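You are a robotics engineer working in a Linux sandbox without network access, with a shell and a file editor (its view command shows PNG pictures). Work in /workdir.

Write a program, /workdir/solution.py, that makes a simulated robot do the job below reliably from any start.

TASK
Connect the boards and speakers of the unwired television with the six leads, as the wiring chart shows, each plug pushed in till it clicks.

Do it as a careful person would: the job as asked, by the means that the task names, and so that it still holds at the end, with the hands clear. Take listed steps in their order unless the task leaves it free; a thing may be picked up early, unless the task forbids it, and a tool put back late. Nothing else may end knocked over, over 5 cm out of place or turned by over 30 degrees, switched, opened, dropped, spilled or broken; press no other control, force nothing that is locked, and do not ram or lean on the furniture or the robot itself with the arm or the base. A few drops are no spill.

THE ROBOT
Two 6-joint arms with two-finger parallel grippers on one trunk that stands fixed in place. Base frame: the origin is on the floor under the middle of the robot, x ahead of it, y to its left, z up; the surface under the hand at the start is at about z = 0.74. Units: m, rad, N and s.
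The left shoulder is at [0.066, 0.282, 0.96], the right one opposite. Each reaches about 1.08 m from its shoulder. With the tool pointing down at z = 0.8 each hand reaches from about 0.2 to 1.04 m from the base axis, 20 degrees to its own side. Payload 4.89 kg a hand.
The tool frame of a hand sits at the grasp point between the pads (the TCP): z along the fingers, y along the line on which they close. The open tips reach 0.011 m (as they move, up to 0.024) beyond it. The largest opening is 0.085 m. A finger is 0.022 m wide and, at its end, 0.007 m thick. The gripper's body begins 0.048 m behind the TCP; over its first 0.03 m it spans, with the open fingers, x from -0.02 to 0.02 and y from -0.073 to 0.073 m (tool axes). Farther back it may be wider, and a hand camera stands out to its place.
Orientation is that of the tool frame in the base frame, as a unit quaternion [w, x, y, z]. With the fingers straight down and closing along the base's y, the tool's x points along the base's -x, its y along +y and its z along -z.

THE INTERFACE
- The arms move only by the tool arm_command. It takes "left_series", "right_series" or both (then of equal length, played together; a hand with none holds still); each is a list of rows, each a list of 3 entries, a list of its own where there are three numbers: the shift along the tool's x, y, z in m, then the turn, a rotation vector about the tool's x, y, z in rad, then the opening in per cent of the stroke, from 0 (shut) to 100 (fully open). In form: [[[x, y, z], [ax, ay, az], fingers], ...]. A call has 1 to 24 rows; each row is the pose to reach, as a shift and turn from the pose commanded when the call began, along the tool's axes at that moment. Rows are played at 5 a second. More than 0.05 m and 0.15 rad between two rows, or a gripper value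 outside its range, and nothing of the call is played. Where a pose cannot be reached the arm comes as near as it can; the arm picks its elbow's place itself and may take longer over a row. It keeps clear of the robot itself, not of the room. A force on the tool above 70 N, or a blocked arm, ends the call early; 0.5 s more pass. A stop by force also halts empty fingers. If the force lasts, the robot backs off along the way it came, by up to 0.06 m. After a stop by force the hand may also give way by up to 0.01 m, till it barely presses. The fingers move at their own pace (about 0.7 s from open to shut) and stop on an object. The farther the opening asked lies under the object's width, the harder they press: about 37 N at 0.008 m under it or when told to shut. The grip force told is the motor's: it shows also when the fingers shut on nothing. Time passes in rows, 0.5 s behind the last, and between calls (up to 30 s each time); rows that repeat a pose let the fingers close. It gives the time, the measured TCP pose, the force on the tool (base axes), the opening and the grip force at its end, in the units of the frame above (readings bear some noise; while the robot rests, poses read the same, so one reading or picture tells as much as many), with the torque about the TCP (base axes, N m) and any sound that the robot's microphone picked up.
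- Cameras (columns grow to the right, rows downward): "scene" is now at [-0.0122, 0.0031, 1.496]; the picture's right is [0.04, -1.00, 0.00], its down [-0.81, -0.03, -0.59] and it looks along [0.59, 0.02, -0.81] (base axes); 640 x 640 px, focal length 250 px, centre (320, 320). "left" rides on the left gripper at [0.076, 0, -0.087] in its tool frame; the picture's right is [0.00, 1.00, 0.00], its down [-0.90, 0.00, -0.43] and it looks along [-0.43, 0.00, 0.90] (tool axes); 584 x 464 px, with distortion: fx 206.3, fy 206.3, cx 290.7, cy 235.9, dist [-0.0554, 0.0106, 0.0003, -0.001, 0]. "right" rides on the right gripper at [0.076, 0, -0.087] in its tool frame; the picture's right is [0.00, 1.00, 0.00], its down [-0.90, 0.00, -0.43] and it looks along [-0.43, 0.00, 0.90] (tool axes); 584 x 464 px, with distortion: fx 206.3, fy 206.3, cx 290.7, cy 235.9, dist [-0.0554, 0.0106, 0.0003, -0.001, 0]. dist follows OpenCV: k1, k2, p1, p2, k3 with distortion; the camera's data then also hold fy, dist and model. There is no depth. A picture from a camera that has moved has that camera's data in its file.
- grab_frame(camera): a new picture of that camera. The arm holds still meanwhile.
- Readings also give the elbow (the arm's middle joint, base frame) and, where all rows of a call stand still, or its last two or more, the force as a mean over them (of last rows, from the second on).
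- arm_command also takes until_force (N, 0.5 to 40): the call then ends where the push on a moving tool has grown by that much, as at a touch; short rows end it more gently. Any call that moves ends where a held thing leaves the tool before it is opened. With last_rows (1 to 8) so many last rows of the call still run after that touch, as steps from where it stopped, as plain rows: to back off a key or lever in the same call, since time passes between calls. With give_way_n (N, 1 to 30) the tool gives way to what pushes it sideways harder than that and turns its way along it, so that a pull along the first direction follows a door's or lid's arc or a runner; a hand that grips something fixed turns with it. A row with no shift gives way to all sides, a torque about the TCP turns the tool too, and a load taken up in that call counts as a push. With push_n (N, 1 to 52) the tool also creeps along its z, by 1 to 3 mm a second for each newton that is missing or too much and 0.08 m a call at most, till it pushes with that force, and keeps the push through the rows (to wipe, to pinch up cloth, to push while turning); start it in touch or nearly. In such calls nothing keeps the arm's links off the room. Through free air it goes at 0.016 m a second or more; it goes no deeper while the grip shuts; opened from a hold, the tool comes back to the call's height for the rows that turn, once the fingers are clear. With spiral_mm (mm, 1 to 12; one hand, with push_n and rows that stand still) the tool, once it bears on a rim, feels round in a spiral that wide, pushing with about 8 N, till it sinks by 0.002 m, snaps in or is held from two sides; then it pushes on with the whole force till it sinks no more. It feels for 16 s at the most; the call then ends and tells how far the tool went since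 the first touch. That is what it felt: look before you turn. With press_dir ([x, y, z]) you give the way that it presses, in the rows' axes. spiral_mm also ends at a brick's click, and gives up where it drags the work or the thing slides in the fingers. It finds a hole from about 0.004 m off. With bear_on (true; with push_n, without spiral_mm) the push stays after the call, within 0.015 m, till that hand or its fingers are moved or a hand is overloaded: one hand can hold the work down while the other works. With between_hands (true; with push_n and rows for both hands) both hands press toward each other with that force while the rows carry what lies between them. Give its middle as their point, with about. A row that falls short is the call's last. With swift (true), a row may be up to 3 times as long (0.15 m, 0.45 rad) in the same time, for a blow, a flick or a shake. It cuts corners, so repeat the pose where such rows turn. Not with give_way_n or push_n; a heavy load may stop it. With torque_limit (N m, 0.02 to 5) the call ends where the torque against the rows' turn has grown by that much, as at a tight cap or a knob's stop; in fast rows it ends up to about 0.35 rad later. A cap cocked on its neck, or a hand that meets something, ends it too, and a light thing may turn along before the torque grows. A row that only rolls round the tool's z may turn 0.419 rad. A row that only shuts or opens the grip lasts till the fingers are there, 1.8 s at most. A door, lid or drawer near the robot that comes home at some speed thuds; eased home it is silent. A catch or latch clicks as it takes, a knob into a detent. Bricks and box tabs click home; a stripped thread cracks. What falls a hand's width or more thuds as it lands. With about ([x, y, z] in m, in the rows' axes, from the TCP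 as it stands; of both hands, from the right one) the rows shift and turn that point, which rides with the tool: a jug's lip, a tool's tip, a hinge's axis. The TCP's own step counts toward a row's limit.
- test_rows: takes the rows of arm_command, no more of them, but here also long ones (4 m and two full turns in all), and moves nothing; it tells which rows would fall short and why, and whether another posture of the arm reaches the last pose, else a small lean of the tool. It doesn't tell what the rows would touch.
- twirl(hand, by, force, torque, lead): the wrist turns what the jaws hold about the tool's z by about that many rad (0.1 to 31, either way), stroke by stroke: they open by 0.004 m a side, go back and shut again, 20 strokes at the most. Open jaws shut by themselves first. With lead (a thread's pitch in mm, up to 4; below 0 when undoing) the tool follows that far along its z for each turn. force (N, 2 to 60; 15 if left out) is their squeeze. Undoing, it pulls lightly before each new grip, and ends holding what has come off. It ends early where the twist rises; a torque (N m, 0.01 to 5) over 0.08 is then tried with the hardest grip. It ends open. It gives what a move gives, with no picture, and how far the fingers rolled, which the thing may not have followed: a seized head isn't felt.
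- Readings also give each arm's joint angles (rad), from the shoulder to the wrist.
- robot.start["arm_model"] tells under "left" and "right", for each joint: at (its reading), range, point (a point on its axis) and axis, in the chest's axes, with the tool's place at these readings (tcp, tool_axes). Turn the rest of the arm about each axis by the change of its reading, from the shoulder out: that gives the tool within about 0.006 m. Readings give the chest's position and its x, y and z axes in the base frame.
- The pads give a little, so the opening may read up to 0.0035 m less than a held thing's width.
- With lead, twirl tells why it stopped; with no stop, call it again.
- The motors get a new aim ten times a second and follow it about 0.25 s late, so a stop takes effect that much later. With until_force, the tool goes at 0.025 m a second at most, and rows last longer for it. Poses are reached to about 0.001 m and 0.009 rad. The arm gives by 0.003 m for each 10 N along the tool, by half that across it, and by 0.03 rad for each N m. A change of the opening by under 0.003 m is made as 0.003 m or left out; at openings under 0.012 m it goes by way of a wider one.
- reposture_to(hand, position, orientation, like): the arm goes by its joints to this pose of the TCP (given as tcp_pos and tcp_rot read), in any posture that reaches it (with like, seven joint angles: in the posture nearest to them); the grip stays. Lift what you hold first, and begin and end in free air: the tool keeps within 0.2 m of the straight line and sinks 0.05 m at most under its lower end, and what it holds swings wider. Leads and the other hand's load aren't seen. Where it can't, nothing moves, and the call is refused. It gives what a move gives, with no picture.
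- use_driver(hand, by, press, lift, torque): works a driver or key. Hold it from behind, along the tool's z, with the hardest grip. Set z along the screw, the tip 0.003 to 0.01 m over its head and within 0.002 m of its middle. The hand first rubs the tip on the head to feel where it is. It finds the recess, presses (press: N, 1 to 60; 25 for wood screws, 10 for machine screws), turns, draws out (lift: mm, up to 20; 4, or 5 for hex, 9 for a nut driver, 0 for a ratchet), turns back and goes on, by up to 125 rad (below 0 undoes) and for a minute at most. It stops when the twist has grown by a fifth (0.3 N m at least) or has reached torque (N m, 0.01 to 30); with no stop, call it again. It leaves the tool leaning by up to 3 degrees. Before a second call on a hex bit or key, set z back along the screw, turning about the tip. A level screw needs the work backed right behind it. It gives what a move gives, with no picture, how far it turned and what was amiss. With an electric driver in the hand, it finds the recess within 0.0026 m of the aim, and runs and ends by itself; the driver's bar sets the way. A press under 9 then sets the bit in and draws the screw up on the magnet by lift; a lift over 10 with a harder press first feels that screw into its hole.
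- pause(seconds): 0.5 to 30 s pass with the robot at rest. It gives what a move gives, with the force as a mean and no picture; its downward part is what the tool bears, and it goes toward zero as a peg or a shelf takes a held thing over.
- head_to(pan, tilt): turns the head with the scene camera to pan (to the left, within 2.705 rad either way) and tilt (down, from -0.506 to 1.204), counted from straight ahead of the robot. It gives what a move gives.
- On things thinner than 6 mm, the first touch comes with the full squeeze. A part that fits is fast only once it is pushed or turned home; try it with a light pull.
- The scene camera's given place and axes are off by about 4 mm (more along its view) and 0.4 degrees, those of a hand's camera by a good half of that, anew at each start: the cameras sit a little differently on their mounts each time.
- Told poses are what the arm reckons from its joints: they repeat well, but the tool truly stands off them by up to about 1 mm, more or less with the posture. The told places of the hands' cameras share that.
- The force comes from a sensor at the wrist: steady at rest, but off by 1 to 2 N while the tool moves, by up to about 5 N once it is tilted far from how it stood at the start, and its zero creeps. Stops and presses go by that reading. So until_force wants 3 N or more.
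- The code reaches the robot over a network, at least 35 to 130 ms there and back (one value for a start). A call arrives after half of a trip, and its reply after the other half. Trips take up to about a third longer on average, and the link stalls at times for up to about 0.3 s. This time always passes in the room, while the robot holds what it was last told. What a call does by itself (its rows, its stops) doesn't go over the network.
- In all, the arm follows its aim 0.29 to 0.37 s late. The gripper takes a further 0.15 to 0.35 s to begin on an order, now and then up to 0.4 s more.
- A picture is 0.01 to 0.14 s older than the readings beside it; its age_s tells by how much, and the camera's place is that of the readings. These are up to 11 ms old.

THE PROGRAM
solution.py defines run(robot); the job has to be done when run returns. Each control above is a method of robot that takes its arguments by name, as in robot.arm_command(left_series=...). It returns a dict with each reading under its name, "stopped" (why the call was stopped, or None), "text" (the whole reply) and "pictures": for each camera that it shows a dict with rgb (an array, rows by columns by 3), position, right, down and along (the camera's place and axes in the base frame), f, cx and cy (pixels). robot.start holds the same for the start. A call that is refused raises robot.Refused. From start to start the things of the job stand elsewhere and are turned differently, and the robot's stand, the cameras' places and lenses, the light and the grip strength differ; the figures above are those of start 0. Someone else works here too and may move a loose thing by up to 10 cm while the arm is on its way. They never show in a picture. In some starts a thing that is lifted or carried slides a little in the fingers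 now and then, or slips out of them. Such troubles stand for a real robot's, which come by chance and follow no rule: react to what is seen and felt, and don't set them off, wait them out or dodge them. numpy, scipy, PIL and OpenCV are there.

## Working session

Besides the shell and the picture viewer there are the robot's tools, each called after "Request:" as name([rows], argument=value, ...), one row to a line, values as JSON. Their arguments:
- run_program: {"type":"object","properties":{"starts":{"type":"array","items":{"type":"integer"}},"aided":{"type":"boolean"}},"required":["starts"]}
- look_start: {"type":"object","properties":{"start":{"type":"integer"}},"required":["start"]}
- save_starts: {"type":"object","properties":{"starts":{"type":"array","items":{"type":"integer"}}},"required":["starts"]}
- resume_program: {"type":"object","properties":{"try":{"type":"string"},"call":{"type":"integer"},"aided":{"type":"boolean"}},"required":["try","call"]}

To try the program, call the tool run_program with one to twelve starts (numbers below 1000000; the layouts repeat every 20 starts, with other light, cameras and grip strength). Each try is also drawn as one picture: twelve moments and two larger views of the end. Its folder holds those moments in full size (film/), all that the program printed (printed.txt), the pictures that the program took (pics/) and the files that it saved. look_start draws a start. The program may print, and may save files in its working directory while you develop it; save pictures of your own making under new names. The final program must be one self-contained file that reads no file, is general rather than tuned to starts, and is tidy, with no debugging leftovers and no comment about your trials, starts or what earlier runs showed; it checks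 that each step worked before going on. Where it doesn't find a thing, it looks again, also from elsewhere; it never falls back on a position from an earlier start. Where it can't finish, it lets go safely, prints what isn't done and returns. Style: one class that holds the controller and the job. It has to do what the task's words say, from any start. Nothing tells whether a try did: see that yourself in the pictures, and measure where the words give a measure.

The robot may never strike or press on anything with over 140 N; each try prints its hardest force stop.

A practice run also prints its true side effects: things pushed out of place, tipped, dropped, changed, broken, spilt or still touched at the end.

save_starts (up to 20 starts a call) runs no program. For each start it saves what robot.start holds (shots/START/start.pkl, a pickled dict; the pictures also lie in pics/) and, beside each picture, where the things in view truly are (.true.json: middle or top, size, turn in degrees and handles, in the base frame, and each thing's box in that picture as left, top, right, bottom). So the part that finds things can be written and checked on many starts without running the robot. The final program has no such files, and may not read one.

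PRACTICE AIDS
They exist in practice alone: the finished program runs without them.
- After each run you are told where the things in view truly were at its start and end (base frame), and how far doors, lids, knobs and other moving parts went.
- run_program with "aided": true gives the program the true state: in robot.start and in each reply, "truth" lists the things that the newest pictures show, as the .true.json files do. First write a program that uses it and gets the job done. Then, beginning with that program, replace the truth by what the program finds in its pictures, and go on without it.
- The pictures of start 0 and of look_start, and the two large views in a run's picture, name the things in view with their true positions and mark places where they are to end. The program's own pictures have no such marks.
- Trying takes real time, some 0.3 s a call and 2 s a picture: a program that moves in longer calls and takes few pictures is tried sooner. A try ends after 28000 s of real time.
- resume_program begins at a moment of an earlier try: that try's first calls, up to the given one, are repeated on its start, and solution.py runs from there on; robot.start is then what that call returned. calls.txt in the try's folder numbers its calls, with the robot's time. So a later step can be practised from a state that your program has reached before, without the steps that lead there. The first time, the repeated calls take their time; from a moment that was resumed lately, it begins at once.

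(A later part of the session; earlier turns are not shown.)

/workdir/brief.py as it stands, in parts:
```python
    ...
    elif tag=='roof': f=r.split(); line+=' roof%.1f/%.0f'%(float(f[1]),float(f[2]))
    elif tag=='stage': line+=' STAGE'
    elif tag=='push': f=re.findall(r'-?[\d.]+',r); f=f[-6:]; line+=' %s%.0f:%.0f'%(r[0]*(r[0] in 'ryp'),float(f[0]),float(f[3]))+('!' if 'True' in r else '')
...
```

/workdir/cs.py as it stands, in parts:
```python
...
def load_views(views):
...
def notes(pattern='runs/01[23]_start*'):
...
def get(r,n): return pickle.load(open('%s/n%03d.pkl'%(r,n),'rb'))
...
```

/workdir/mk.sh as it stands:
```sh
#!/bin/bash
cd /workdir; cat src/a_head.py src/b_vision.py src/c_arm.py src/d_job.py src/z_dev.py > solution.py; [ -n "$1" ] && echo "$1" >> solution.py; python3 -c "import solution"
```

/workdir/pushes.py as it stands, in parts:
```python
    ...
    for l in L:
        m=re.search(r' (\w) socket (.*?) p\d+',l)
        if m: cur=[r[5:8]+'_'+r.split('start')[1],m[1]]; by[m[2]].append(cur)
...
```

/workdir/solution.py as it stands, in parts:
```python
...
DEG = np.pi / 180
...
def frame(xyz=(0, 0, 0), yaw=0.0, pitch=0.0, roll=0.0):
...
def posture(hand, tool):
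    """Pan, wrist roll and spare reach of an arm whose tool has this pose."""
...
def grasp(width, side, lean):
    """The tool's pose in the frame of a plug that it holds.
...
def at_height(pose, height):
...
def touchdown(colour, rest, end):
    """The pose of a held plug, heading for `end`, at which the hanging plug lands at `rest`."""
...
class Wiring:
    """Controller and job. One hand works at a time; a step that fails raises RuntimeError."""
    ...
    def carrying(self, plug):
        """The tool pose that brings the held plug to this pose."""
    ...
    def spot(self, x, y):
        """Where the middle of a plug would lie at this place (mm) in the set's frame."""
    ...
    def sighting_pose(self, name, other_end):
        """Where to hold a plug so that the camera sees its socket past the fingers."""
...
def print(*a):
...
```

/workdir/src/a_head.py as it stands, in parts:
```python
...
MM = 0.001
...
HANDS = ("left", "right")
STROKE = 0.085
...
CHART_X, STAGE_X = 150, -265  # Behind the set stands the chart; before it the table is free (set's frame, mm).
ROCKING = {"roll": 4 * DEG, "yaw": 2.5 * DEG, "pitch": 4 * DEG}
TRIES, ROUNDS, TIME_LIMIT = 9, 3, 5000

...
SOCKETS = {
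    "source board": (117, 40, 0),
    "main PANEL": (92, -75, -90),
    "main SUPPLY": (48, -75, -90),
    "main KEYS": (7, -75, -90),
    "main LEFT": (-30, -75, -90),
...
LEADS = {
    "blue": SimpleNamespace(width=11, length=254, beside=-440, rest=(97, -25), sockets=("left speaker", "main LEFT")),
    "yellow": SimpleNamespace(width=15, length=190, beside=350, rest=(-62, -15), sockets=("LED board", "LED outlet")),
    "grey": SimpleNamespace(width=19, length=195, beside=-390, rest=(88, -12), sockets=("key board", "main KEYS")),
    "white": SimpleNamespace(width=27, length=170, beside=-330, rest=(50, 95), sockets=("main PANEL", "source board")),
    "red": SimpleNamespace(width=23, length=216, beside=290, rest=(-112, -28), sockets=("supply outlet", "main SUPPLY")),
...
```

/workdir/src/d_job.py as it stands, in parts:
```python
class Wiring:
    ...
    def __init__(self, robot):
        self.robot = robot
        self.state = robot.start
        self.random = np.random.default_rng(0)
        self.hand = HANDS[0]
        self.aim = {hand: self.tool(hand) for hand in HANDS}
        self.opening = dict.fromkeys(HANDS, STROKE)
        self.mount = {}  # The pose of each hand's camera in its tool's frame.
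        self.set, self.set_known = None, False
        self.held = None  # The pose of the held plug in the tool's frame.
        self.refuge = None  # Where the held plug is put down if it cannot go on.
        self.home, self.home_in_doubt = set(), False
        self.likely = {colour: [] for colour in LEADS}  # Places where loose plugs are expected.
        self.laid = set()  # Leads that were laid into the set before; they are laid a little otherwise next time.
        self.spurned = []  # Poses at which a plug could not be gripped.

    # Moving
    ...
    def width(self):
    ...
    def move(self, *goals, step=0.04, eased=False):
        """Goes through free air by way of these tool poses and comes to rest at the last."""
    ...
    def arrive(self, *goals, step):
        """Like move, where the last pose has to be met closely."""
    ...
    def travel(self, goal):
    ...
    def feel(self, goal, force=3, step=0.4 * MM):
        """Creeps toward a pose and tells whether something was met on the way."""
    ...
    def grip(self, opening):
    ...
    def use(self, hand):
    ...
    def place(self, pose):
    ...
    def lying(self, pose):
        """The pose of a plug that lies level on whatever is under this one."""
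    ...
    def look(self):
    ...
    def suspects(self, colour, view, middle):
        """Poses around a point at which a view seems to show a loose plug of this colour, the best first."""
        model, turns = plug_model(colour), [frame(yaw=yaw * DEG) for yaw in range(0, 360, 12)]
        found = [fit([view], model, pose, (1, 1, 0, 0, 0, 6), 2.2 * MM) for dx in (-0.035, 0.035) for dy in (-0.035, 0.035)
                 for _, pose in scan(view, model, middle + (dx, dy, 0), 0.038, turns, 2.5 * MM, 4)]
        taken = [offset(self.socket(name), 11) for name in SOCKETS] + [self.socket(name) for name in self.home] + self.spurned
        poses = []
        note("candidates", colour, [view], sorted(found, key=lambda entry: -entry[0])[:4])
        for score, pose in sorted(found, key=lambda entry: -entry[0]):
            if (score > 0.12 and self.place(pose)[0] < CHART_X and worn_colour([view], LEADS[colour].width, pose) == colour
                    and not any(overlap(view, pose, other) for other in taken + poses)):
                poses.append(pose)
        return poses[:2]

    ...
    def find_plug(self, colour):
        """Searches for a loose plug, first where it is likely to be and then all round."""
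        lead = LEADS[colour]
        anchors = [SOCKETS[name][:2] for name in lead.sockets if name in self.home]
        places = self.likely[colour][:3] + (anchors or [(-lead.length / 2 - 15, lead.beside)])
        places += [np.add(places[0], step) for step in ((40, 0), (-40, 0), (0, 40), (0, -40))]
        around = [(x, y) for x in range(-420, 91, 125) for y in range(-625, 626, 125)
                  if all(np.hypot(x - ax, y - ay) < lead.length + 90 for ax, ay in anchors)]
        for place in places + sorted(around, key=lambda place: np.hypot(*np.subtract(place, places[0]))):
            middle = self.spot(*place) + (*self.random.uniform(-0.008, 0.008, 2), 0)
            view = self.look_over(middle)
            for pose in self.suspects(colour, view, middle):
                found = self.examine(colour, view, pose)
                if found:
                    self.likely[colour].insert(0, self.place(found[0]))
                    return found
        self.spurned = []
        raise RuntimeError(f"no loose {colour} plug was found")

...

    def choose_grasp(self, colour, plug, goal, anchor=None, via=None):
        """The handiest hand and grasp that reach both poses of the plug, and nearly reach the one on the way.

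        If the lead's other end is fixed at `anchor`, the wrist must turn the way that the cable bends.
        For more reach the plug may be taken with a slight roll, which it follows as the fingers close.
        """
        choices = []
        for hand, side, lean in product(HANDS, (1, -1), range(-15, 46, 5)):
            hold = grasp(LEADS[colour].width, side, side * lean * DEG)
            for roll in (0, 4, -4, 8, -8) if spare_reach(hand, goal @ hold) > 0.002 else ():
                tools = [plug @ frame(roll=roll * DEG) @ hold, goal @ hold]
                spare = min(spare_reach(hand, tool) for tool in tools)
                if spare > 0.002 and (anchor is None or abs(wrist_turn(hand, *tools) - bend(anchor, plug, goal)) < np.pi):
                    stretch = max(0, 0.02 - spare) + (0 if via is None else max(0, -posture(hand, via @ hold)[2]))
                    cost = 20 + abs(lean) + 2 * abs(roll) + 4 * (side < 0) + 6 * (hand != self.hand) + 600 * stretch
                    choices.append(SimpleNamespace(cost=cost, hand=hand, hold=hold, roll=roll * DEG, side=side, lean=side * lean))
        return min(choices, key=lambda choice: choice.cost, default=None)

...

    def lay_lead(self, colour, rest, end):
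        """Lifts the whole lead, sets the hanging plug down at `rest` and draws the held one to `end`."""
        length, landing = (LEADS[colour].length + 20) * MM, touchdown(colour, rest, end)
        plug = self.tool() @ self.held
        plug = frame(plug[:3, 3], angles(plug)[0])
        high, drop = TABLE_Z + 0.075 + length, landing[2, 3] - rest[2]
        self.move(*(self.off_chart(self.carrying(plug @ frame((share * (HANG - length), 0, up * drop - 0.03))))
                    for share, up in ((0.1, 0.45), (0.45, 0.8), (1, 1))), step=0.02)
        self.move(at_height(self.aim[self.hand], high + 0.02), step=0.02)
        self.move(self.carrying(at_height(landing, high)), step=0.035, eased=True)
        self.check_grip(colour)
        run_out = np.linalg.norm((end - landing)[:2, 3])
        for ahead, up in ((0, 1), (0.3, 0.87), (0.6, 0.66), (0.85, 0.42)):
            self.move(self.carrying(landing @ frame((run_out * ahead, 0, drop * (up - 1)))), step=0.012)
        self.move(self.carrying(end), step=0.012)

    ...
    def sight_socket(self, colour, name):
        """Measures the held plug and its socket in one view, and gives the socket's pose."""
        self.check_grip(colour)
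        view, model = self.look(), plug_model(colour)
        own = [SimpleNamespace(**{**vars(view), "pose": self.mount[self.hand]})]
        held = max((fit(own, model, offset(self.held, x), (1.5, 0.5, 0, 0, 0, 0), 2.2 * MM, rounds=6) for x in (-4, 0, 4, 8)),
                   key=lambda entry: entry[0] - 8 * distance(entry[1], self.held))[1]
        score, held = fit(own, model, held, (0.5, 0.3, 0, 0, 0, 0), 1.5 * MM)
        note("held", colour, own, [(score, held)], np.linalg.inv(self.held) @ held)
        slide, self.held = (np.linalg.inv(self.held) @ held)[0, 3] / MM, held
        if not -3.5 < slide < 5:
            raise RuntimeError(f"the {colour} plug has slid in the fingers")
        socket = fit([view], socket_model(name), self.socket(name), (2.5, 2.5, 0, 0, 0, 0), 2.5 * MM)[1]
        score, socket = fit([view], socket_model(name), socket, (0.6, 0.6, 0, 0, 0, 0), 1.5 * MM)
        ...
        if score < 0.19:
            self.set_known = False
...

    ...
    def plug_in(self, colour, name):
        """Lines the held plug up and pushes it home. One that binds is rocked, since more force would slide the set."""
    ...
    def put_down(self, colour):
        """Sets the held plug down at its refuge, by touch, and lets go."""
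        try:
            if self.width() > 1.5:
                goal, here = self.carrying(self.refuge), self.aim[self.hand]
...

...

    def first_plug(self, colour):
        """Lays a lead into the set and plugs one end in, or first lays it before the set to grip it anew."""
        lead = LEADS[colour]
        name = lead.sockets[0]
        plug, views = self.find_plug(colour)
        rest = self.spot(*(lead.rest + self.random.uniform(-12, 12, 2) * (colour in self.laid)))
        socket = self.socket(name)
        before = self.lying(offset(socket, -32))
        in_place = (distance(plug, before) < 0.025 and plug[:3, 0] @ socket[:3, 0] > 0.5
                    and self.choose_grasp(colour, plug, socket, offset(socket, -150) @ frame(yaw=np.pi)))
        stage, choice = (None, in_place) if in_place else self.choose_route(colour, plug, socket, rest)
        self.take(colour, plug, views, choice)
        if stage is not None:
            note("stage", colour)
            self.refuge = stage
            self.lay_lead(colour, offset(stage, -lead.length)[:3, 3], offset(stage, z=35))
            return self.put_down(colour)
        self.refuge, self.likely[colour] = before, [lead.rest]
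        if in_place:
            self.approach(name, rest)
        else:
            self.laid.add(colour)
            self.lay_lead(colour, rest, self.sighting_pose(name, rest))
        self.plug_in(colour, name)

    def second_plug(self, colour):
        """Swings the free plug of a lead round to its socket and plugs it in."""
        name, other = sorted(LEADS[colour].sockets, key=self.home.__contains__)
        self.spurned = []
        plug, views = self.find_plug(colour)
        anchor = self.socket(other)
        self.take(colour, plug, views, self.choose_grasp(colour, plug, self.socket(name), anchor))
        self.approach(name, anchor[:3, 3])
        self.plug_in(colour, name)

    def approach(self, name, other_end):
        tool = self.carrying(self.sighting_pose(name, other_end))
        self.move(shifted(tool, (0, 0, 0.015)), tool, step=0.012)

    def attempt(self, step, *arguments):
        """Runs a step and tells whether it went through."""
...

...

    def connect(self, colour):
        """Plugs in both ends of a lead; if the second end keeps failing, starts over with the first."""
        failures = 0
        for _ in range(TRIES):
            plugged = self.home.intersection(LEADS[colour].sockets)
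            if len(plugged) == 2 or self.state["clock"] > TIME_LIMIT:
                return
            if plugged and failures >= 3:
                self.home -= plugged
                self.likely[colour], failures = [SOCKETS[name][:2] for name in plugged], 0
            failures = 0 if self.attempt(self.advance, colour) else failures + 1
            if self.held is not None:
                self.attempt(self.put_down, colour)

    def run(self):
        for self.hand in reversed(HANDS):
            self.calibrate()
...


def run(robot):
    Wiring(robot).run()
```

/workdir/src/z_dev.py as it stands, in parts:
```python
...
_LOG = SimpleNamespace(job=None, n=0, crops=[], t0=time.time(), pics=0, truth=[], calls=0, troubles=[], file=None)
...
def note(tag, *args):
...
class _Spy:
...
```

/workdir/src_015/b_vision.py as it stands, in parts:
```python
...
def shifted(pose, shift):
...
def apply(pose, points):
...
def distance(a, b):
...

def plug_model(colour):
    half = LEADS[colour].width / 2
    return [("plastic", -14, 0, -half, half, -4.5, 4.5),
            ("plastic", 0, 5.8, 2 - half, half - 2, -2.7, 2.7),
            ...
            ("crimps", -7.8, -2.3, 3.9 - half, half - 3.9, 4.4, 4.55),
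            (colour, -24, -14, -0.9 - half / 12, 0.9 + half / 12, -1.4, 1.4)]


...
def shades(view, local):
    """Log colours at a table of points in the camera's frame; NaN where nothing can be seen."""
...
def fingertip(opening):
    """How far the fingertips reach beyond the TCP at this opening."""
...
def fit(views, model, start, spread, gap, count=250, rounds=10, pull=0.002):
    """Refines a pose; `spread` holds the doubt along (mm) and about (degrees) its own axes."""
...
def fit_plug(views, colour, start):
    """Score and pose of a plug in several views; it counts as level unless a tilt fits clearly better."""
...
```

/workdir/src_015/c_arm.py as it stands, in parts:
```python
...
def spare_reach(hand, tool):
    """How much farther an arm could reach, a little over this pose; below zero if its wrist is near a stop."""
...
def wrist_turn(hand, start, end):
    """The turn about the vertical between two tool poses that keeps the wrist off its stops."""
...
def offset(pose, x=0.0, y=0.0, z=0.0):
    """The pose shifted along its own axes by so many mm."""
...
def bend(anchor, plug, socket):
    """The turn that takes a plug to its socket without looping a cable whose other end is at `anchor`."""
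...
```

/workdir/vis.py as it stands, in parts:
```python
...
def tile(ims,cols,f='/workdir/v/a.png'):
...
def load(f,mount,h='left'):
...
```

View /workdir/v/a.png

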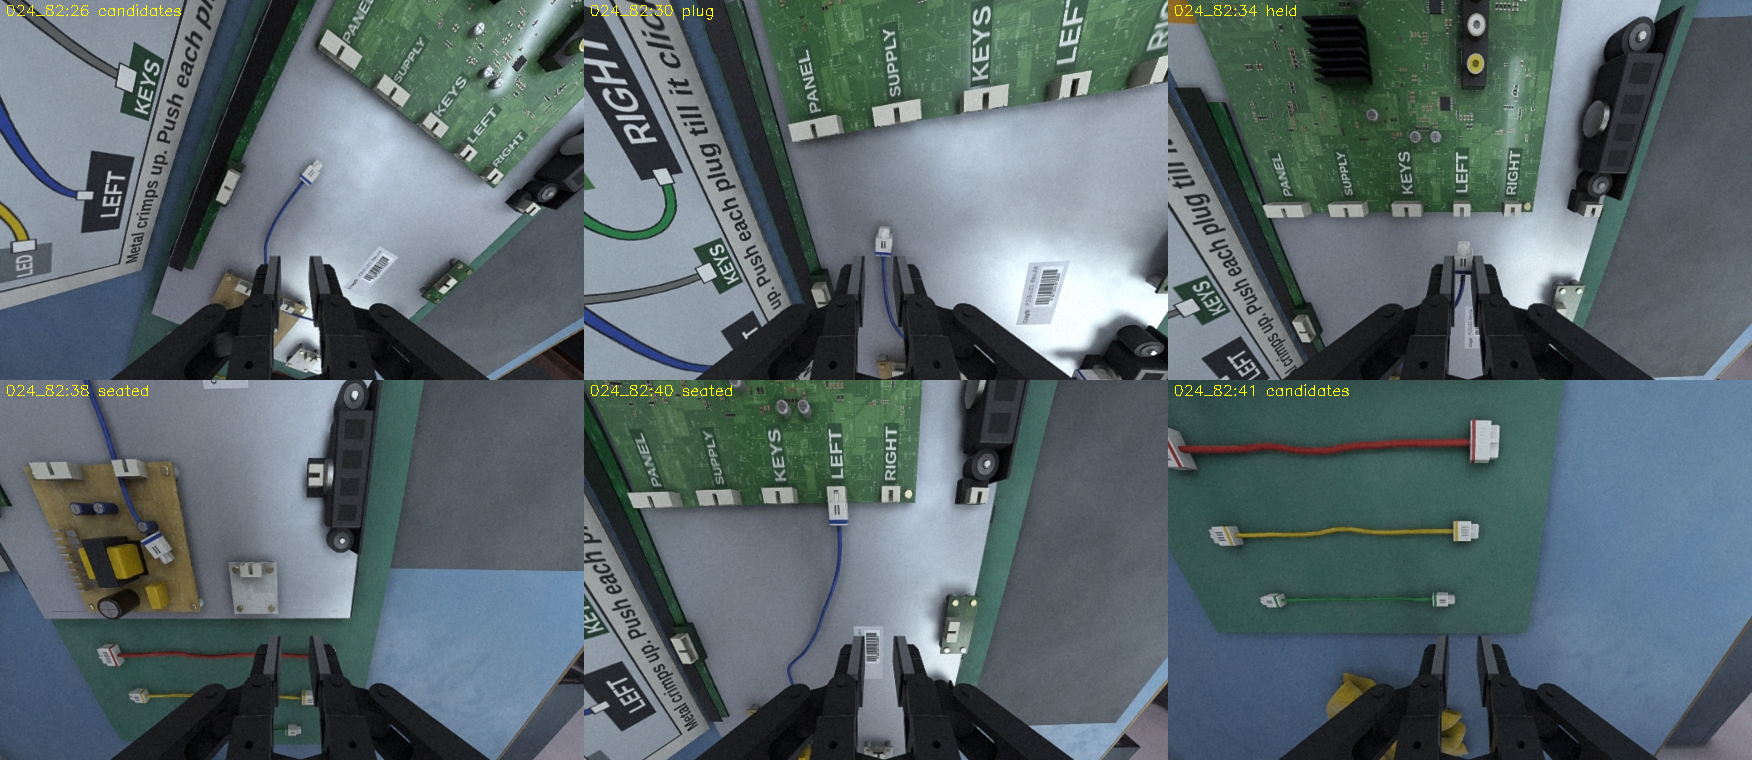

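```bash
cd /workdir && cat top.py | head -20; python3 top.py 024_82:26 024_82:27 024_100:17 024_107:17 024_103:17 024_110:17
```

```text
# top.py run:n[:i] ... : rectified top views of stored notes in the set's frame
from ds import *
import sys
ims=[]
for a in sys.argv[1:]:
    f=a.split(':'); tag,name,views,found,S,hand,mount=pickle.load(open('runs/%s/n%03d.pkl'%(f[0].replace('_','_start'),int(f[1])),'rb'))
    d=views[int(f[2]) if len(f)>2 else -1]; v=SimpleNamespace(**d); v.log=np.float32(d['rgb'])
    xs=np.arange(170,-190,-0.7); ys=np.arange(260,-260,-0.7)
    P=np.stack(np.broadcast_arrays(xs[:,None],ys,30.),-1)*MM
    im=np.nan_to_num(shades(v,apply(np.linalg.inv(v.pose)@S,P))).astype(np.uint8)[...,::-1].copy()
    for x in range(-150,151,50):
        for y in range(-250,251,50):
            cv2.circle(im,(int((260-y)/.7),int((170-x)/.7)),2,(255,0,255),-1)
        cv2.putText(im,str(x),(2,int((170-x)/.7)),0,.4,(0,255,255),1)
    for y in range(-250,251,50): cv2.putText(im,str(y),(int((260-y)/.7)-10,12),0,.4,(0,255,255),1)
    ims.append(im)
cv2.imwrite('v/a.png',np.vstack(ims))Traceback (most recent call last):
  File "/workdir/top.py", line 6, in <module>
    f=a.split(':'); tag,name,views,found,S,hand,mount=pickle.load(open('runs/%s/n%03d.pkl'%(f[0].replace('_','_start'),int(f[1])),'rb'))
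                                                                  ~~~~^^^^^^^^^^^^^^^^^^^^^^^^^^^^^^^^^^^^^^^^^^^^^^^^^^^^^^^^^^^^^^^^^
FileNotFoundError: [Errno 2] No such file or directory: 'runs/024_start100/n017.pkl'
```

View /workdir/v/a.png

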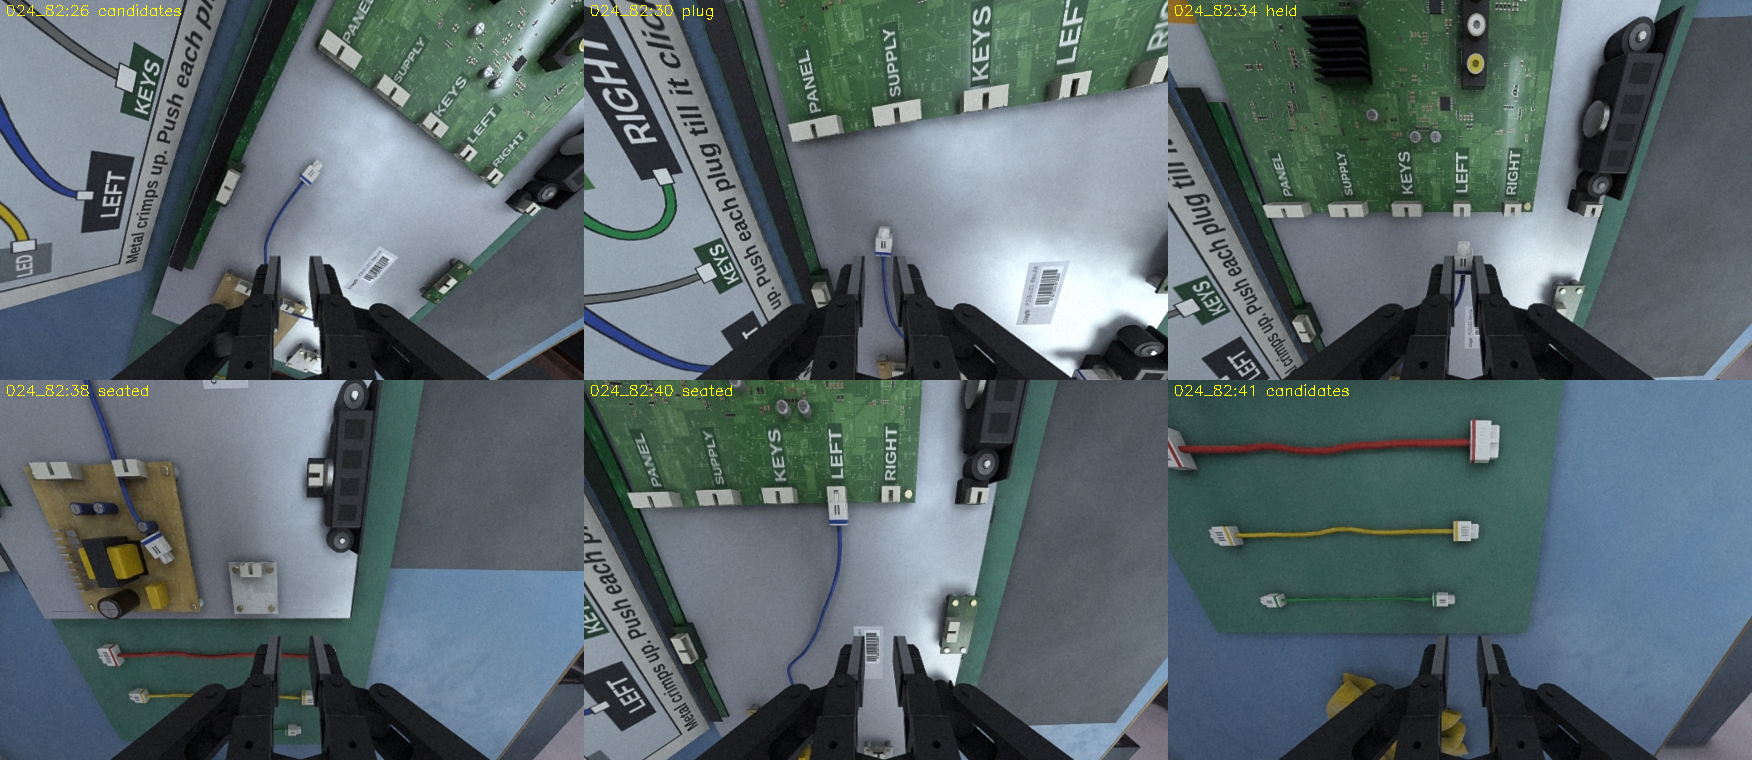

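```bash
cd /workdir && sed -i 's/np.arange(170,-190,-0.7); ys=np.arange(260,-260,-0.7)/np.arange(170,-170,-0.7); ys=np.arange(260,-120,-0.7)/; s/cv2.imwrite(.v\/a.png.,np.vstack(ims))/cv2.imwrite("v\/a.png",np.hstack(ims))/' top.py && python3 top.py 024_82:26 024_82:27 024_107:18; for r in runs/024_start* runs/015_start*; do python3 brief.py ${r:5:3}_${r#*start} | grep -m2 -E "blue .*LEFT" | grep -oE "\{[^}]*\}" | tr '\n' ' '; done
```

```text
{0.35 93,-37,28,-75 } {0.34 98,-33,27,-72 } {0.33 91,-36,27,-77 } {0.32 96,-33,27,-72 } {0.34 76,-48,30,-79 } {0.35 88,-37,26,-78 } {0.33 94,-35,27,-74 } {0.32 93,-37,28,-75 } {0.31 95,-34,27,-75 } {0.38 91,-37,28,-77 } {0.28 61,-41,25,-94 } {0.31 32,-45,27,-108,-6,0 T0,-0,1 p0} {0.42 97,-39,28,-70,-1,-1 T-1,-0,0 p0} {0.37 83,-38,26,-82,7,0 T0,-0,1 p0} {0.37 95,-35,28,-73,-5,0 T0,-1,1 p0} {0.28 103,-35,28,-66 T-2,-0,0 p0} {0.38 103,-35,24,-64 T-1,1,4 p0} {0.29 91,-35,27,-76 T-0,-1,1 p0} 
```

View /workdir/v/a.png

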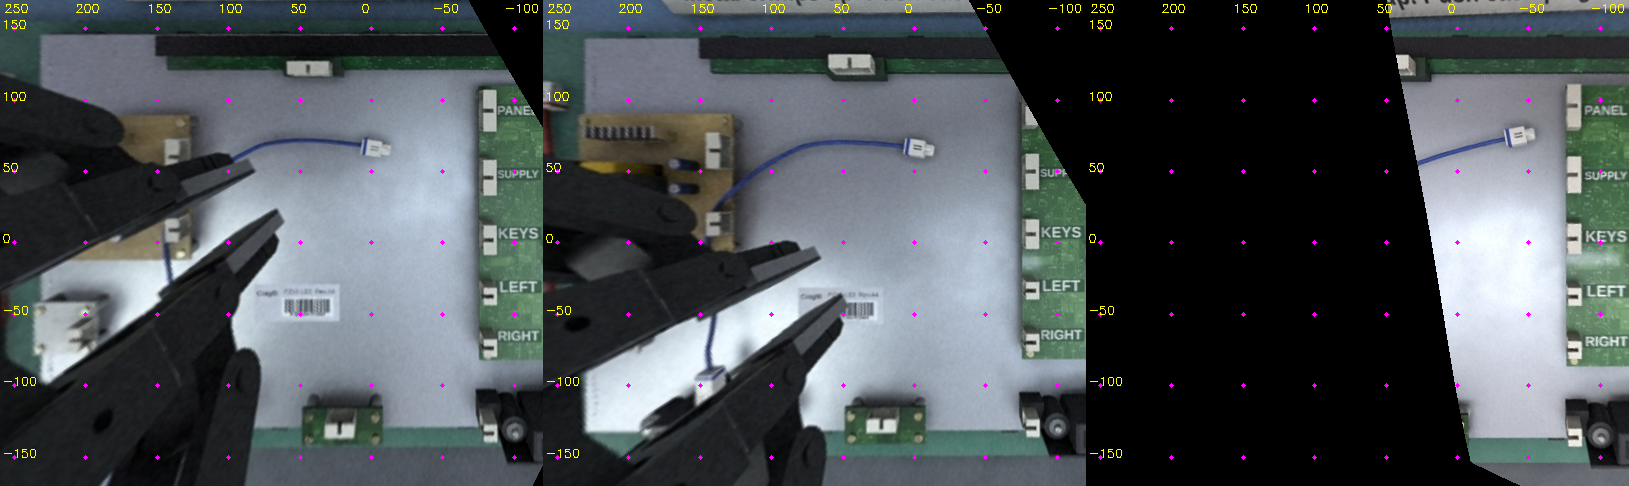

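```bash
cd /workdir && cat > top2.py <<'E'
# top2.py colour which run_start ... : top views (all views of the note merged) of the which-th 'plug' note before a grasp
from cs import *
import sys
colour,which=sys.argv[1],int(sys.argv[2]); ims=[]
for a in sys.argv[3:]:
    r='runs/'+a.replace('_','_start'); N=list(notes(r))
    ns=[n for (r_,n,tag,c,l),prev in zip(N[1:],N) if tag=='plug' and prev[2]=='before' and c==colour]
    tag,name,views,found,S,hand,mount=get(r,ns[which]); xs=np.arange(150,-150,-0.9); ys=np.arange(230,-100,-0.9)
    P=np.stack(np.broadcast_arrays(xs[:,None],ys,30.),-1)*MM; out=None
    for v in load_views(views):
        v.log=np.where(np.isnan(v.log),np.nan,np.float32(v.rgb)).astype(np.float32)
        im=shades(v,apply(np.linalg.inv(v.pose)@S,P)); out=im if out is None else np.where(np.isnan(out),im,out)
    im=np.nan_to_num(out).astype(np.uint8); cv2.putText(im,a,(3,15),0,.5,(255,255,0),1); ims.append(im)
tile(ims,min(4,len(ims)))
E
python3 top2.py blue -1 024_100 024_103 024_105 024_107 024_110 024_118 015_61 015_62
```

```text
(no output)
```

View /workdir/v/a.png

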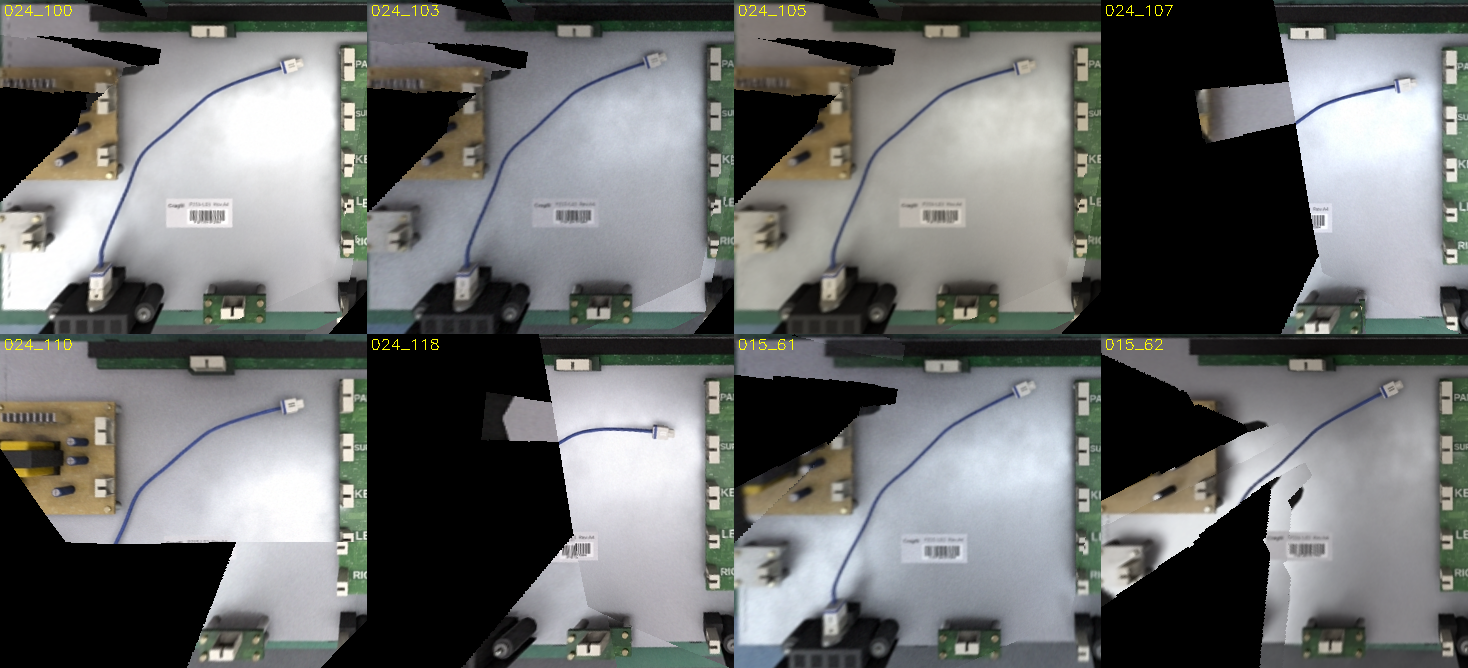

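```bash
cd /workdir && cat t19.py | head -40; cat > t25.py <<'E'
import solution as S, numpy as np
from solution import *
class R: 
    start={'left_tcp_rot':[0,0,1,0],'right_tcp_rot':[0,0,1,0],'left_tcp_pos':[.5,.3,1],'right_tcp_pos':[.5,-.3,1]}
job=Wiring(R)
for x,y in ((.847,.03),(.847,.08),(.797,.03)):
  job.set=frame((x,y,.74))
  for rest in ((97,-25),(75,-42),(60,-45)):
    job.hand='left'; job.held=np.linalg.inv(grasp(11,1,-10*DEG))
    r=job.spot(*rest); end=job.sighting_pose('left speaker',r); L=touchdown('blue',r,end)
    print(x,y,rest,[round(posture('left',job.carrying(p))[2]/MM) for p in (at_height(L,.74+.075+.274),L,end)])
E
python3 t25.py
```

```text
from solution import *
import solution; solution.note=lambda *a:None
from builtins import print
class R: start={h+k:v for h in HANDS for k,v in(('_tcp_pos',[.5,0,1]),('_tcp_rot',[0,0,1,0]))}
P2={'blue':(88,-36,-78),'yellow':(-60,-26,-92),'grey':(104,-13,-14),'white':(48,115,111),'red':(-90,-42,-150),'green':(-76,100,98)}
f=lambda ch:' %s%s%d%s'%(ch.hand[0].upper(),'+-'[ch.side<0],ch.side*ch.lean,'r%d'%round(ch.roll/DEG) if ch.roll else '') if ch else ' NONE'
for sx,sy in [(.846,.03),(.846,.08),(.846,.13),(.796,.08),(.696,.08),(.746,.08),(.746,.18)]:
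    j=Wiring(R); j.set=frame((sx,sy,TABLE_Z)); out=''
    for c,l in LEADS.items():
        plug=j.set@frame(np.array([-l.length/2+12-(15 if c=='blue' else 0),l.beside,11])*MM,np.pi); s=j.socket(l.sockets[0]); rest=j.spot(*l.rest); out+=' | '+c[:3]
        s2=j.socket(l.sockets[1]); p2=j.set@frame(np.array([*P2[c][:2],27.5])*MM,P2[c][2]*DEG)
        for k in range(3):
            st,ch=j.choose_route(c,plug,s,rest); out+=f(ch); j.hand=ch.hand
            if st is None: break
            plug=st; out+='>%.0f'%j.place(st)[1]
        ch=j.choose_grasp(c,p2,s2,s); out+=f(ch); j.hand=ch.hand if ch else j.hand
    print(sx,sy,out)
```

```bash
cd /workdir && sed -i '2a from builtins import print' t25.py && python3 t25.py; rm -f log.txt; python3 t19.py
```

```text
0.847 0.03 (97, -25) [-34, -4, 196]
0.847 0.03 (75, -42) [-26, 4, 196]
0.847 0.03 (60, -45) [-18, 13, 196]
0.847 0.08 (97, -25) [-17, 13, 213]
0.847 0.08 (75, -42) [-9, 22, 213]
0.847 0.08 (60, -45) [-1, 31, 213]
0.797 0.03 (97, -25) [8, 39, 243]
0.797 0.03 (75, -42) [15, 47, 243]
0.797 0.03 (60, -45) [23, 56, 243]
0.846 0.03  | blu R+0>-227 L+-10 L+25 | yel L+0 L-0 | gre R+-10 L--15 | whi R+0>-185 R-40 L+15r-8 | red L+0 R+-10 | gre L+0 L+0
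0.846 0.08  | blu R+0>-227 L+-5 L+20 | yel L+0 L-0 | gre R+0>-198 L+0 L--10 | whi R+0>-185 L+35 L+10 | red L+0 L+15 | gre L+0 L+0
0.846 0.13  | blu R+0>-227 L+-5 L+10 | yel L+0 L-0 | gre R+0>-198 L+0 L--5 | whi R+0>-185 L+25 L--5 | red L+0 L+5 | gre L+0 L+0
0.796 0.08  | blu R+0>-227 L+0 L+0 | yel L+0 L-0 | gre R+-5 L-0 | whi R+0>-185 L+10 L+0 | red L+0 L+0 | gre L+0 L+0
0.696 0.08  | blu R+0 R+0 | yel L+0 L-0 | gre R+0 R+0 | whi R+0 L+0 | red L+0 L+0 | gre L+0 L+0
0.746 0.08  | blu R+0>-227 L+0 L+0 | yel L+0 L-0 | gre R+0 R+5 | whi L+-5 L+0 | red L+0 L+0 | gre L+0 L+0
0.746 0.18  | blu L+0 L+0 | yel L+0 L-0 | gre L+0 L-0 | whi L+0 L-0 | red L+0 L+0 | gre L+0 L+0
```

```bash
cd /workdir && python3 top2.py white 1 024_100 024_105 024_110 024_117; grep -A12 -E "socket source" runs/013_start41/log.txt | grep -E "plug|push|Trouble" | cut -c1-120; python3 brief.py 024_105 024_115 | grep -A2 -B1 Trouble | cut -c1-200
```

```text
157 c401 t970 L push 4.50 [0.07 -1.70 0.23] [15.40 0.38 -1.80] False
158 c403 t972 L push 8 [4.22 -1.13 0.67] [14.00 -0.42 -3.40] False
   Trouble: the source board socket is not where it was
197 c490 t1164 L push 4.50 [0.47 1.23 0.12] [13.94 -3.75 -1.80] True
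199 c497 t1177 L plug red p108 ((0.34 <-135.8 288.7 12.4|-179.0 -0.0 0.0>)) TRUE(-0,-0,-0 p0)
202 c499 t1182 L plug red p109 ((0.36 <-135.9 288.7 11.8|-179.0 -0.0 0.0>)) TRUE(-0,-0,0 p0)
  ! c236 stopped in row 7 (left hand): the held thing left the tool; the commanded pose is now the  []
  Trouble: the white plug does not come up freely
100 c240 L white [0.39] L-0 {0.28 54,116,28,108 } tch0.4 w27 held0.18(-0.7 ) board0.34(-2.7,0.7) roof7.0/1 0:14!
112 c268 L red [0.39] L+0 {0.39 -125,290,11,180 } tch1.3 w23 held0.24(0.5 ) utlet0.35(1.3,-2.2) roof6.8/-1 -0:9!
--
92 c233 L white [0.37] L+0 {0.22 63,118,27,96 } tch1.5 w27 held0.09(8.6 )
  Trouble: the white plug has slid in the fingers
101 c258 L white [0.40] L+0 {0.26 67,112,27,80 } tch1.4 w27 held0.12(0.9 ) board0.28(-0.2,1.2) roof7.2/4 0:14!
113 c286 L red [0.34] L+0 {0.34 -126,290,11,-179 } tch1.0 w23 held0.18(1.2 ) utlet0.33(0.4,-0.0) roof7.7/-3 -2:14 r-2:9 y-1:9 p-0:8 r2:11!
```

View /workdir/v/a.png

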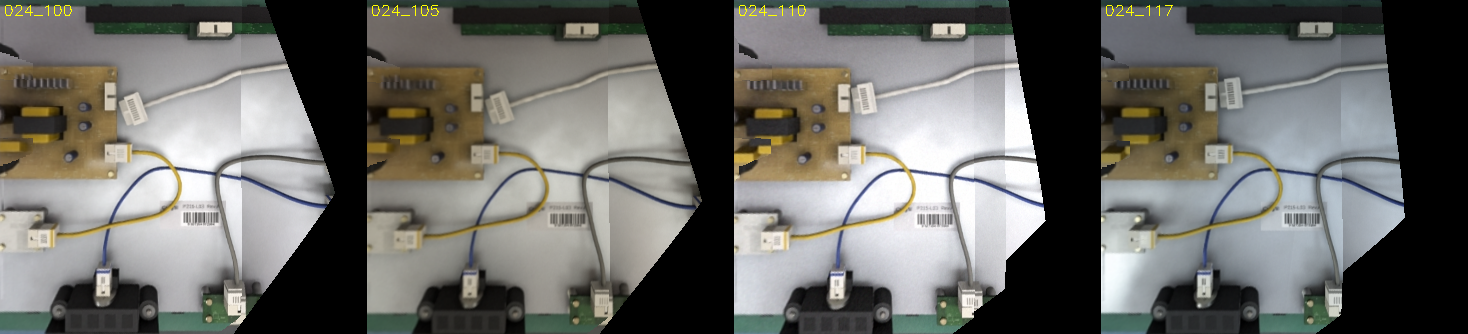

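```bash
cd /workdir && cp -r src src_024 && python3 - <<'E'
s=open('src/d_job.py').read()
def rep(a,b,n=1):
    global s
    assert s.count(a)==n,(a,s.count(a)); s=s.replace(a,b)
def block(start,end,new):
    global s
    i=s.index(start); j=s.index(end,i); s=s[:i]+new+s[j:]
rep("""        self.spurned = []  # Poses at which a plug could not be gripped.
""","""        self.balks = []  # Poses at which a plug could not be gripped, once for each failure.
""")
rep("""        self.refuge = None  # Where""","""        self.girth = None  # The width (mm) of what the fingers should be holding.
        self.refuge = None  # Where""")
rep("""        taken = [offset(self.socket(name), 11) for name in SOCKETS] + [self.socket(name) for name in self.home] + self.spurned
""","""        taken = [offset(self.socket(name), 11) for name in SOCKETS] + [self.socket(name) for name in self.home]
        if self.home.isdisjoint(LEADS[colour].sockets):
            taken += [pose for pose in self.balks if self.balks_at(pose) > 1]
""")
rep("""                    self.likely[colour].insert(0, self.place(found[0]))
                    return found
        self.spurned = []
""","""                    self.likely[colour] = [self.place(offset(found[0], -back)) for back in (0, lead.length + 20)]
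                    return found
        self.balks = []
""")
block("    def choose_grasp(","    def lay_lead(",'''    def balks_at(self, plug):
        return sum(distance(plug, pose) < 0.012 for pose in self.balks)

    def choose_grasp(self, colour, plug, goal, anchor=None, via=None, by_cable=False):
        """The handiest hand and grasp that reach both poses of the plug, and nearly reach the one on the way.

        If the lead's other end is fixed at `anchor`, the wrist must turn the way that the cable bends.
        """
        girth, back = (cable_width(colour), 13 * MM) if by_cable else (LEADS[colour].width, 0)
        choices = []
        for hand, side, lean in product(HANDS, (1, -1), range(-15, 46, 5)):
            hold = shifted(grasp(girth, side, side * lean * DEG), (-back, 0, 0))
            tools = [plug @ hold, goal @ hold]
            spare = min(spare_reach(hand, tool) for tool in tools)
            if spare > 0.002 and (anchor is None or abs(wrist_turn(hand, *tools) - bend(anchor, plug, goal)) < np.pi):
                stretch = max(0, 0.02 - spare) + (0 if via is None else max(0, -posture(hand, via @ hold)[2]))
                cost = 20 + abs(lean) + 4 * (side < 0) + 6 * (hand != self.hand) + 600 * stretch
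                choices.append(SimpleNamespace(cost=cost, hand=hand, hold=hold, girth=girth, side=side, lean=side * lean))
        return min(choices, key=lambda choice: choice.cost, default=None)

    def choose_route(self, colour, plug, socket, stages, anchor=None, via=None):
        """The stage, if any, at which to grip the plug anew on the handiest way to its socket, and the first grasp.

        A plug that has just refused the fingers is brought to a stage by its cable.
        """
        by_cable = self.balks_at(plug) % 2 == 1
        routes = [] if by_cable else [(None, self.choose_grasp(colour, plug, socket, anchor, via))]
        routes += [(stage, self.choose_grasp(colour, plug, stage, anchor, by_cable=by_cable),
                    self.choose_grasp(colour, stage, socket, anchor, via)) for stage in stages]
        routes = [route for route in routes if all(route[1:])]
        return min(routes, key=lambda route: sum(leg.cost for leg in route[1:]), default=(None, None))[:2]

    def take(self, colour, plug, views, choice):
        """Grips a loose plug, or the cable right behind it, and lifts it, first drawing it out of any socket."""
        self.balks.append(plug)
        if choice is None:
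            raise RuntimeError(f"the {colour} plug is out of reach")
        note("grasp", choice.hand, choice.side, choice.lean, "cable" if choice.girth < 6 else 0)
        self.use(choice.hand)
        self.opening[self.hand] = (LEADS[colour].width + 8) * MM
        self.travel(shifted(plug @ choice.hold, (0, 0, 0.024)))
        view = self.look()
        score = fit([view], plug_model(colour), plug, (1.5, 1.5, 0, 0, 0, 3), 2.2 * MM)[0]
        note("before", colour, [view], [(score, plug)])
        if score < 0.11:
            raise RuntimeError(f"the {colour} plug is no longer there")
        score, plug = fit_plug(views + [view], colour, plug)
        note("plug", colour, views + [view], [(score, plug)])
        self.opening[self.hand] = wide = max(choice.girth + 8, 14) * MM
        tool, growth = plug @ choice.hold, fingertip(choice.girth * MM) - fingertip(wide)
        self.move(offset(tool, z=-18), step=0.02)
        if (self.feel(offset(tool, z=-3), force=4, step=1.5 * MM)
                or self.feel(shifted(tool, (0, 0, -growth - 2 * MM)))):
            rise = self.tool()[2, 3] + growth * abs(tool[2, 2]) + 0.5 * MM - tool[2, 3]
            note("touch", rise / MM)
            if rise > 5 * MM:
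                raise RuntimeError(f"something is in the fingers' way at the {colour} plug")
            tool = shifted(tool, (0, 0, rise))
        self.arrive(tool, step=0.003)
        self.held, self.girth, self.refuge = np.linalg.inv(choice.hold), choice.girth, self.lying(plug)
        self.grip(0)
        self.check_grip(colour)
        self.balks = []
        if any(distance(plug, self.socket(name)) < 0.009 for name in SOCKETS):
            self.refuge = self.lying(offset(plug, -32))
            tool = shifted(tool, -0.012 * plug[:3, 0])
            self.move(tool, step=0.004)
        for rise, back in ((0.012, 0), (0.03, 0.004)):
            if self.feel(shifted(tool, (0, 0, rise) - back * plug[:3, 0]), force=10, step=3 * MM):
                raise RuntimeError(f"the {colour} plug does not come up freely")

    def check_grip(self, colour):
        note("width", self.width())
        if abs(self.width() - self.girth) > 1.3:
            raise RuntimeError(f"the fingers do not hold the {colour} lead")

''')
rep("key=lambda entry: entry[0] - 8 * distance(entry[1], self.held))[1]","key=lambda entry: entry[0] - 0.12 * (distance(entry[1], self.held) > 5 * MM))[1]")
rep("            if self.width() > 1.5:","            if self.width() > 1:")
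block("    def first_plug(","    def attempt(",'''    def first_plug(self, colour):
        """Lays a lead into the set and plugs one end in, or first lays it before the set to grip it anew."""
        lead = LEADS[colour]
        name = lead.sockets[0]
        plug, views = self.find_plug(colour)
        rest = self.spot(*(lead.rest + self.random.uniform(-12, 12, 2) * (colour in self.laid)))
        socket = self.socket(name)
        before = self.lying(offset(socket, -32))
        in_place = (distance(plug, before) < 0.025 and plug[:3, 0] @ socket[:3, 0] > 0.5 and not self.balks_at(plug)
                    and self.choose_grasp(colour, plug, socket, offset(socket, -150) @ frame(yaw=np.pi)))
        stages = [self.set @ frame(np.array([STAGE_X, y + way * lead.length / 2, 4.5]) * MM, way * np.pi / 2)
                  for way, y in product((-1, 1), (-100, 0, 100))]
        stage, choice = (None, in_place) if in_place else self.choose_route(
            colour, plug, socket, stages, via=touchdown(colour, rest, offset(socket, -14)))
        self.take(colour, plug, views, choice)
        if stage is not None:
            note("stage", colour)
            self.refuge = stage
            self.lay_lead(colour, offset(stage, -lead.length)[:3, 3], offset(stage, z=35))
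            return self.put_down(colour)
        self.refuge, self.likely[colour] = before, [lead.rest]
        if in_place:
            self.approach(self.sighting_pose(name, rest))
        else:
            self.laid.add(colour)
            self.lay_lead(colour, rest, self.sighting_pose(name, rest))
        self.plug_in(colour, name)

    def second_plug(self, colour):
        """Swings the free plug of a lead round to its socket and plugs it in, if need be gripping it anew there."""
        name, other = sorted(LEADS[colour].sockets, key=self.home.__contains__)
        plug, views = self.find_plug(colour)
        socket, anchor = self.socket(name), self.socket(other)
        stage, choice = self.choose_route(colour, plug, socket, [], anchor)
        if choice is None:
            stages = [self.lying(offset(socket, *self.random.uniform((-60, -12), (-35, 12)))) for _ in range(4)]
            stage, choice = self.choose_route(colour, plug, socket, stages, anchor)
        self.take(colour, plug, views, choice)
        goal = self.sighting_pose(name, anchor[:3, 3]) if stage is None else offset(stage, z=30)
        span = (LEADS[colour].length + 28) * MM
        if distance(plug, anchor) < 0.85 * span and distance(plug, socket) > 0.08:
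            # A slack cable may lie behind a part of the set, so it is carried high.
            note("high", colour)
            self.move(*(self.carrying(shifted(pose, 0.3 * (anchor - pose)[:3, 3] + (0, 0, span / 2)))
                        for pose in (plug, goal)), step=0.012)
        self.approach(goal)
        if stage is not None:
            note("stage", colour)
            self.refuge = stage
            return self.put_down(colour)
        self.plug_in(colour, name)

    def approach(self, plug):
        self.move(self.carrying(shifted(plug, (0, 0, 0.015))), self.carrying(plug), step=0.012)

''')
block("    def connect(","    def run(self)",'''    def connect(self, colour):
        """Plugs in both ends of a lead; if the second end keeps failing, starts over with the first."""
        ends, stalls = set(LEADS[colour].sockets), 0
        for _ in range(TRIES):
            plugged = self.home & ends
            if (plugged == ends and not self.home_in_doubt) or self.state["clock"] > TIME_LIMIT:
                return
            if len(plugged) == 1 and stalls >= 5:
                self.home -= plugged
                self.likely[colour] = [SOCKETS[name][:2] for name in plugged]
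            self.attempt(self.advance, colour)
            if self.held is not None:
                self.attempt(self.put_down, colour)
            stalls = stalls + 1 if self.home & ends == plugged and stalls < 5 else 0

''')
open('src/d_job.py','w').write(s)
s=open('src/b_vision.py').read()
rep('''def plug_model(colour):
    half = LEADS[colour].width / 2
''','''def cable_width(colour):
    return 1.8 + LEADS[colour].width / 12


def plug_model(colour):
    half, cable = LEADS[colour].width / 2, cable_width(colour) / 2
''')
rep("-0.9 - half / 12, 0.9 + half / 12","-cable, cable")
open('src/b_vision.py','w').write(s)
s=open('src/a_head.py').read(); rep("= 9, 3, 5000","= 14, 3, 5000"); open('src/a_head.py','w').write(s)
s=open('brief.py').read(); rep("elif tag=='stage'","elif tag=='high': line+=' HIGH'\n    elif tag=='stage'"); open('brief.py','w').write(s)
E
cat > res2.py <<'E'
# res2.py run_start candidates_note colour[,colour] [extra] : text to append so that a resumed run goes on with these leads
import sys,re,pickle,numpy as np,glob
r='runs/'+sys.argv[1].replace('_','_start'); n=int(sys.argv[2]); mounts={}; home=set()
for l in open(r+'/log.txt'):
    m=re.match(r'(\d+) c(\d+) t\d+ \w (\w+) (.*)',l)
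    if not m: continue
    if int(m[1])==n: break
    call=int(m[2])
    if m[3]=='socket': sock=re.match(r'(.*?) p\d+',m[4])[1]
    if m[3]=='push' and 'True' in l: home.add(sock)
for f in sorted(glob.glob(r+'/n*.pkl'))[:120]:
    t=pickle.load(open(f,'rb')); mounts[t[5]]=t[6].tolist()
t=pickle.load(open('%s/n%03d.pkl'%(r,n),'rb'))
sys.stderr.write('call %d (before the look), home %s\n'%(int(m[2])-2,home))
print('''def run(robot):
    job = _LOG.job = Wiring(_Spy(robot)); job.hand=%r; job.mount={k:np.array(v) for k,v in %r.items()}; job.set=np.array(%s); job.set_known=True; job.home=%r
    job.opening={h:min(max(robot.start[h+"_grip_width"],0),STROKE) for h in HANDS}
    for c in LEADS:
        if job.home & set(LEADS[c].sockets): job.likely[c]=[LEADS[c].rest]
    %s
    try:
        for c in %r: job.connect(c)
    except _Over: print("CAP")
    builtins.print(" | ".join(_LOG.troubles)[-500:], len(job.home))'''%(t[5],mounts,t[4].tolist(),home,sys.argv[4] if len(sys.argv)>4 else 'pass',sys.argv[3].split(',')))
E
./mk.sh "$(python3 res2.py 024_107 87 white 'globals()["CAP"]=900')"
```

```text
call 216 (before the look), home {'main LEFT', 'LED outlet', 'main KEYS', 'key board', 'left speaker', 'LED board'}
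```

Request:
resume_program(try="024_start107", call=216, aided=true)

```text
start 107: the program ran to its end; ended at 573 s after 28 calls; force stops 0; side effects: leads panel is still touched; picture: runs/025_start107/film.png
truly, at the start (base frame, m): white lead middle [0.688, -0.243, 0.751]; white lead plug middle [0.593, -0.245, 0.752], turned 1.0 degrees; white lead plug middle [0.782, -0.242, 0.752], turned 180.0 degrees; red lead middle [0.69, 0.37, 0.751]; red lead plug middle [0.573, 0.37, 0.752], turned 0.0 degrees; red lead plug middle [0.807, 0.37, 0.752], turned -180.0 degrees; yellow lead middle [0.69, 0.43, 0.751]; yellow lead plug middle [0.586, 0.43, 0.752], turned 5.0 degrees; yellow lead plug middle [0.794, 0.43, 0.752], turned 175.0 degrees; grey lead middle [0.689, -0.303, 0.751]; grey lead plug middle [0.582, -0.305, 0.752], turned -1.0 degrees; grey lead plug middle [0.795, -0.301, 0.752], turned -178.0 degrees; blue lead middle [0.689, -0.358, 0.75]; blue lead plug middle [0.553, -0.36, 0.752], turned -5.0 degrees; blue lead plug middle [0.826, -0.356, 0.752], turned -180.0 degrees; green lead middle [0.69, 0.49, 0.751]
truly, at the end (base frame, m): white lead middle [0.429, 0.003, 0.786]; white lead plug middle [0.43, -0.087, 0.81], turned 48.0 degrees; white lead plug middle [0.427, 0.088, 0.747], turned -88.0 degrees; red lead plug middle [0.573, 0.37, 0.752], turned 2.0 degrees; grey lead middle [0.672, 0.086, 0.774]; grey lead plug middle [0.703, 0.009, 0.778], turned 95.0 degrees; blue lead plug middle [0.666, 0.009, 0.778], turned -53.0 degrees; unwired television middle [0.7, 0.08, 0.773], turned -90.0 degrees; lead board middle [0.688, -0.298, 0.744], turned -89.0 degrees; wiring board middle [0.69, 0.17,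 0.744], turned -90.0 degrees
something is in the fingers' way at the white plug | CAP 6
```

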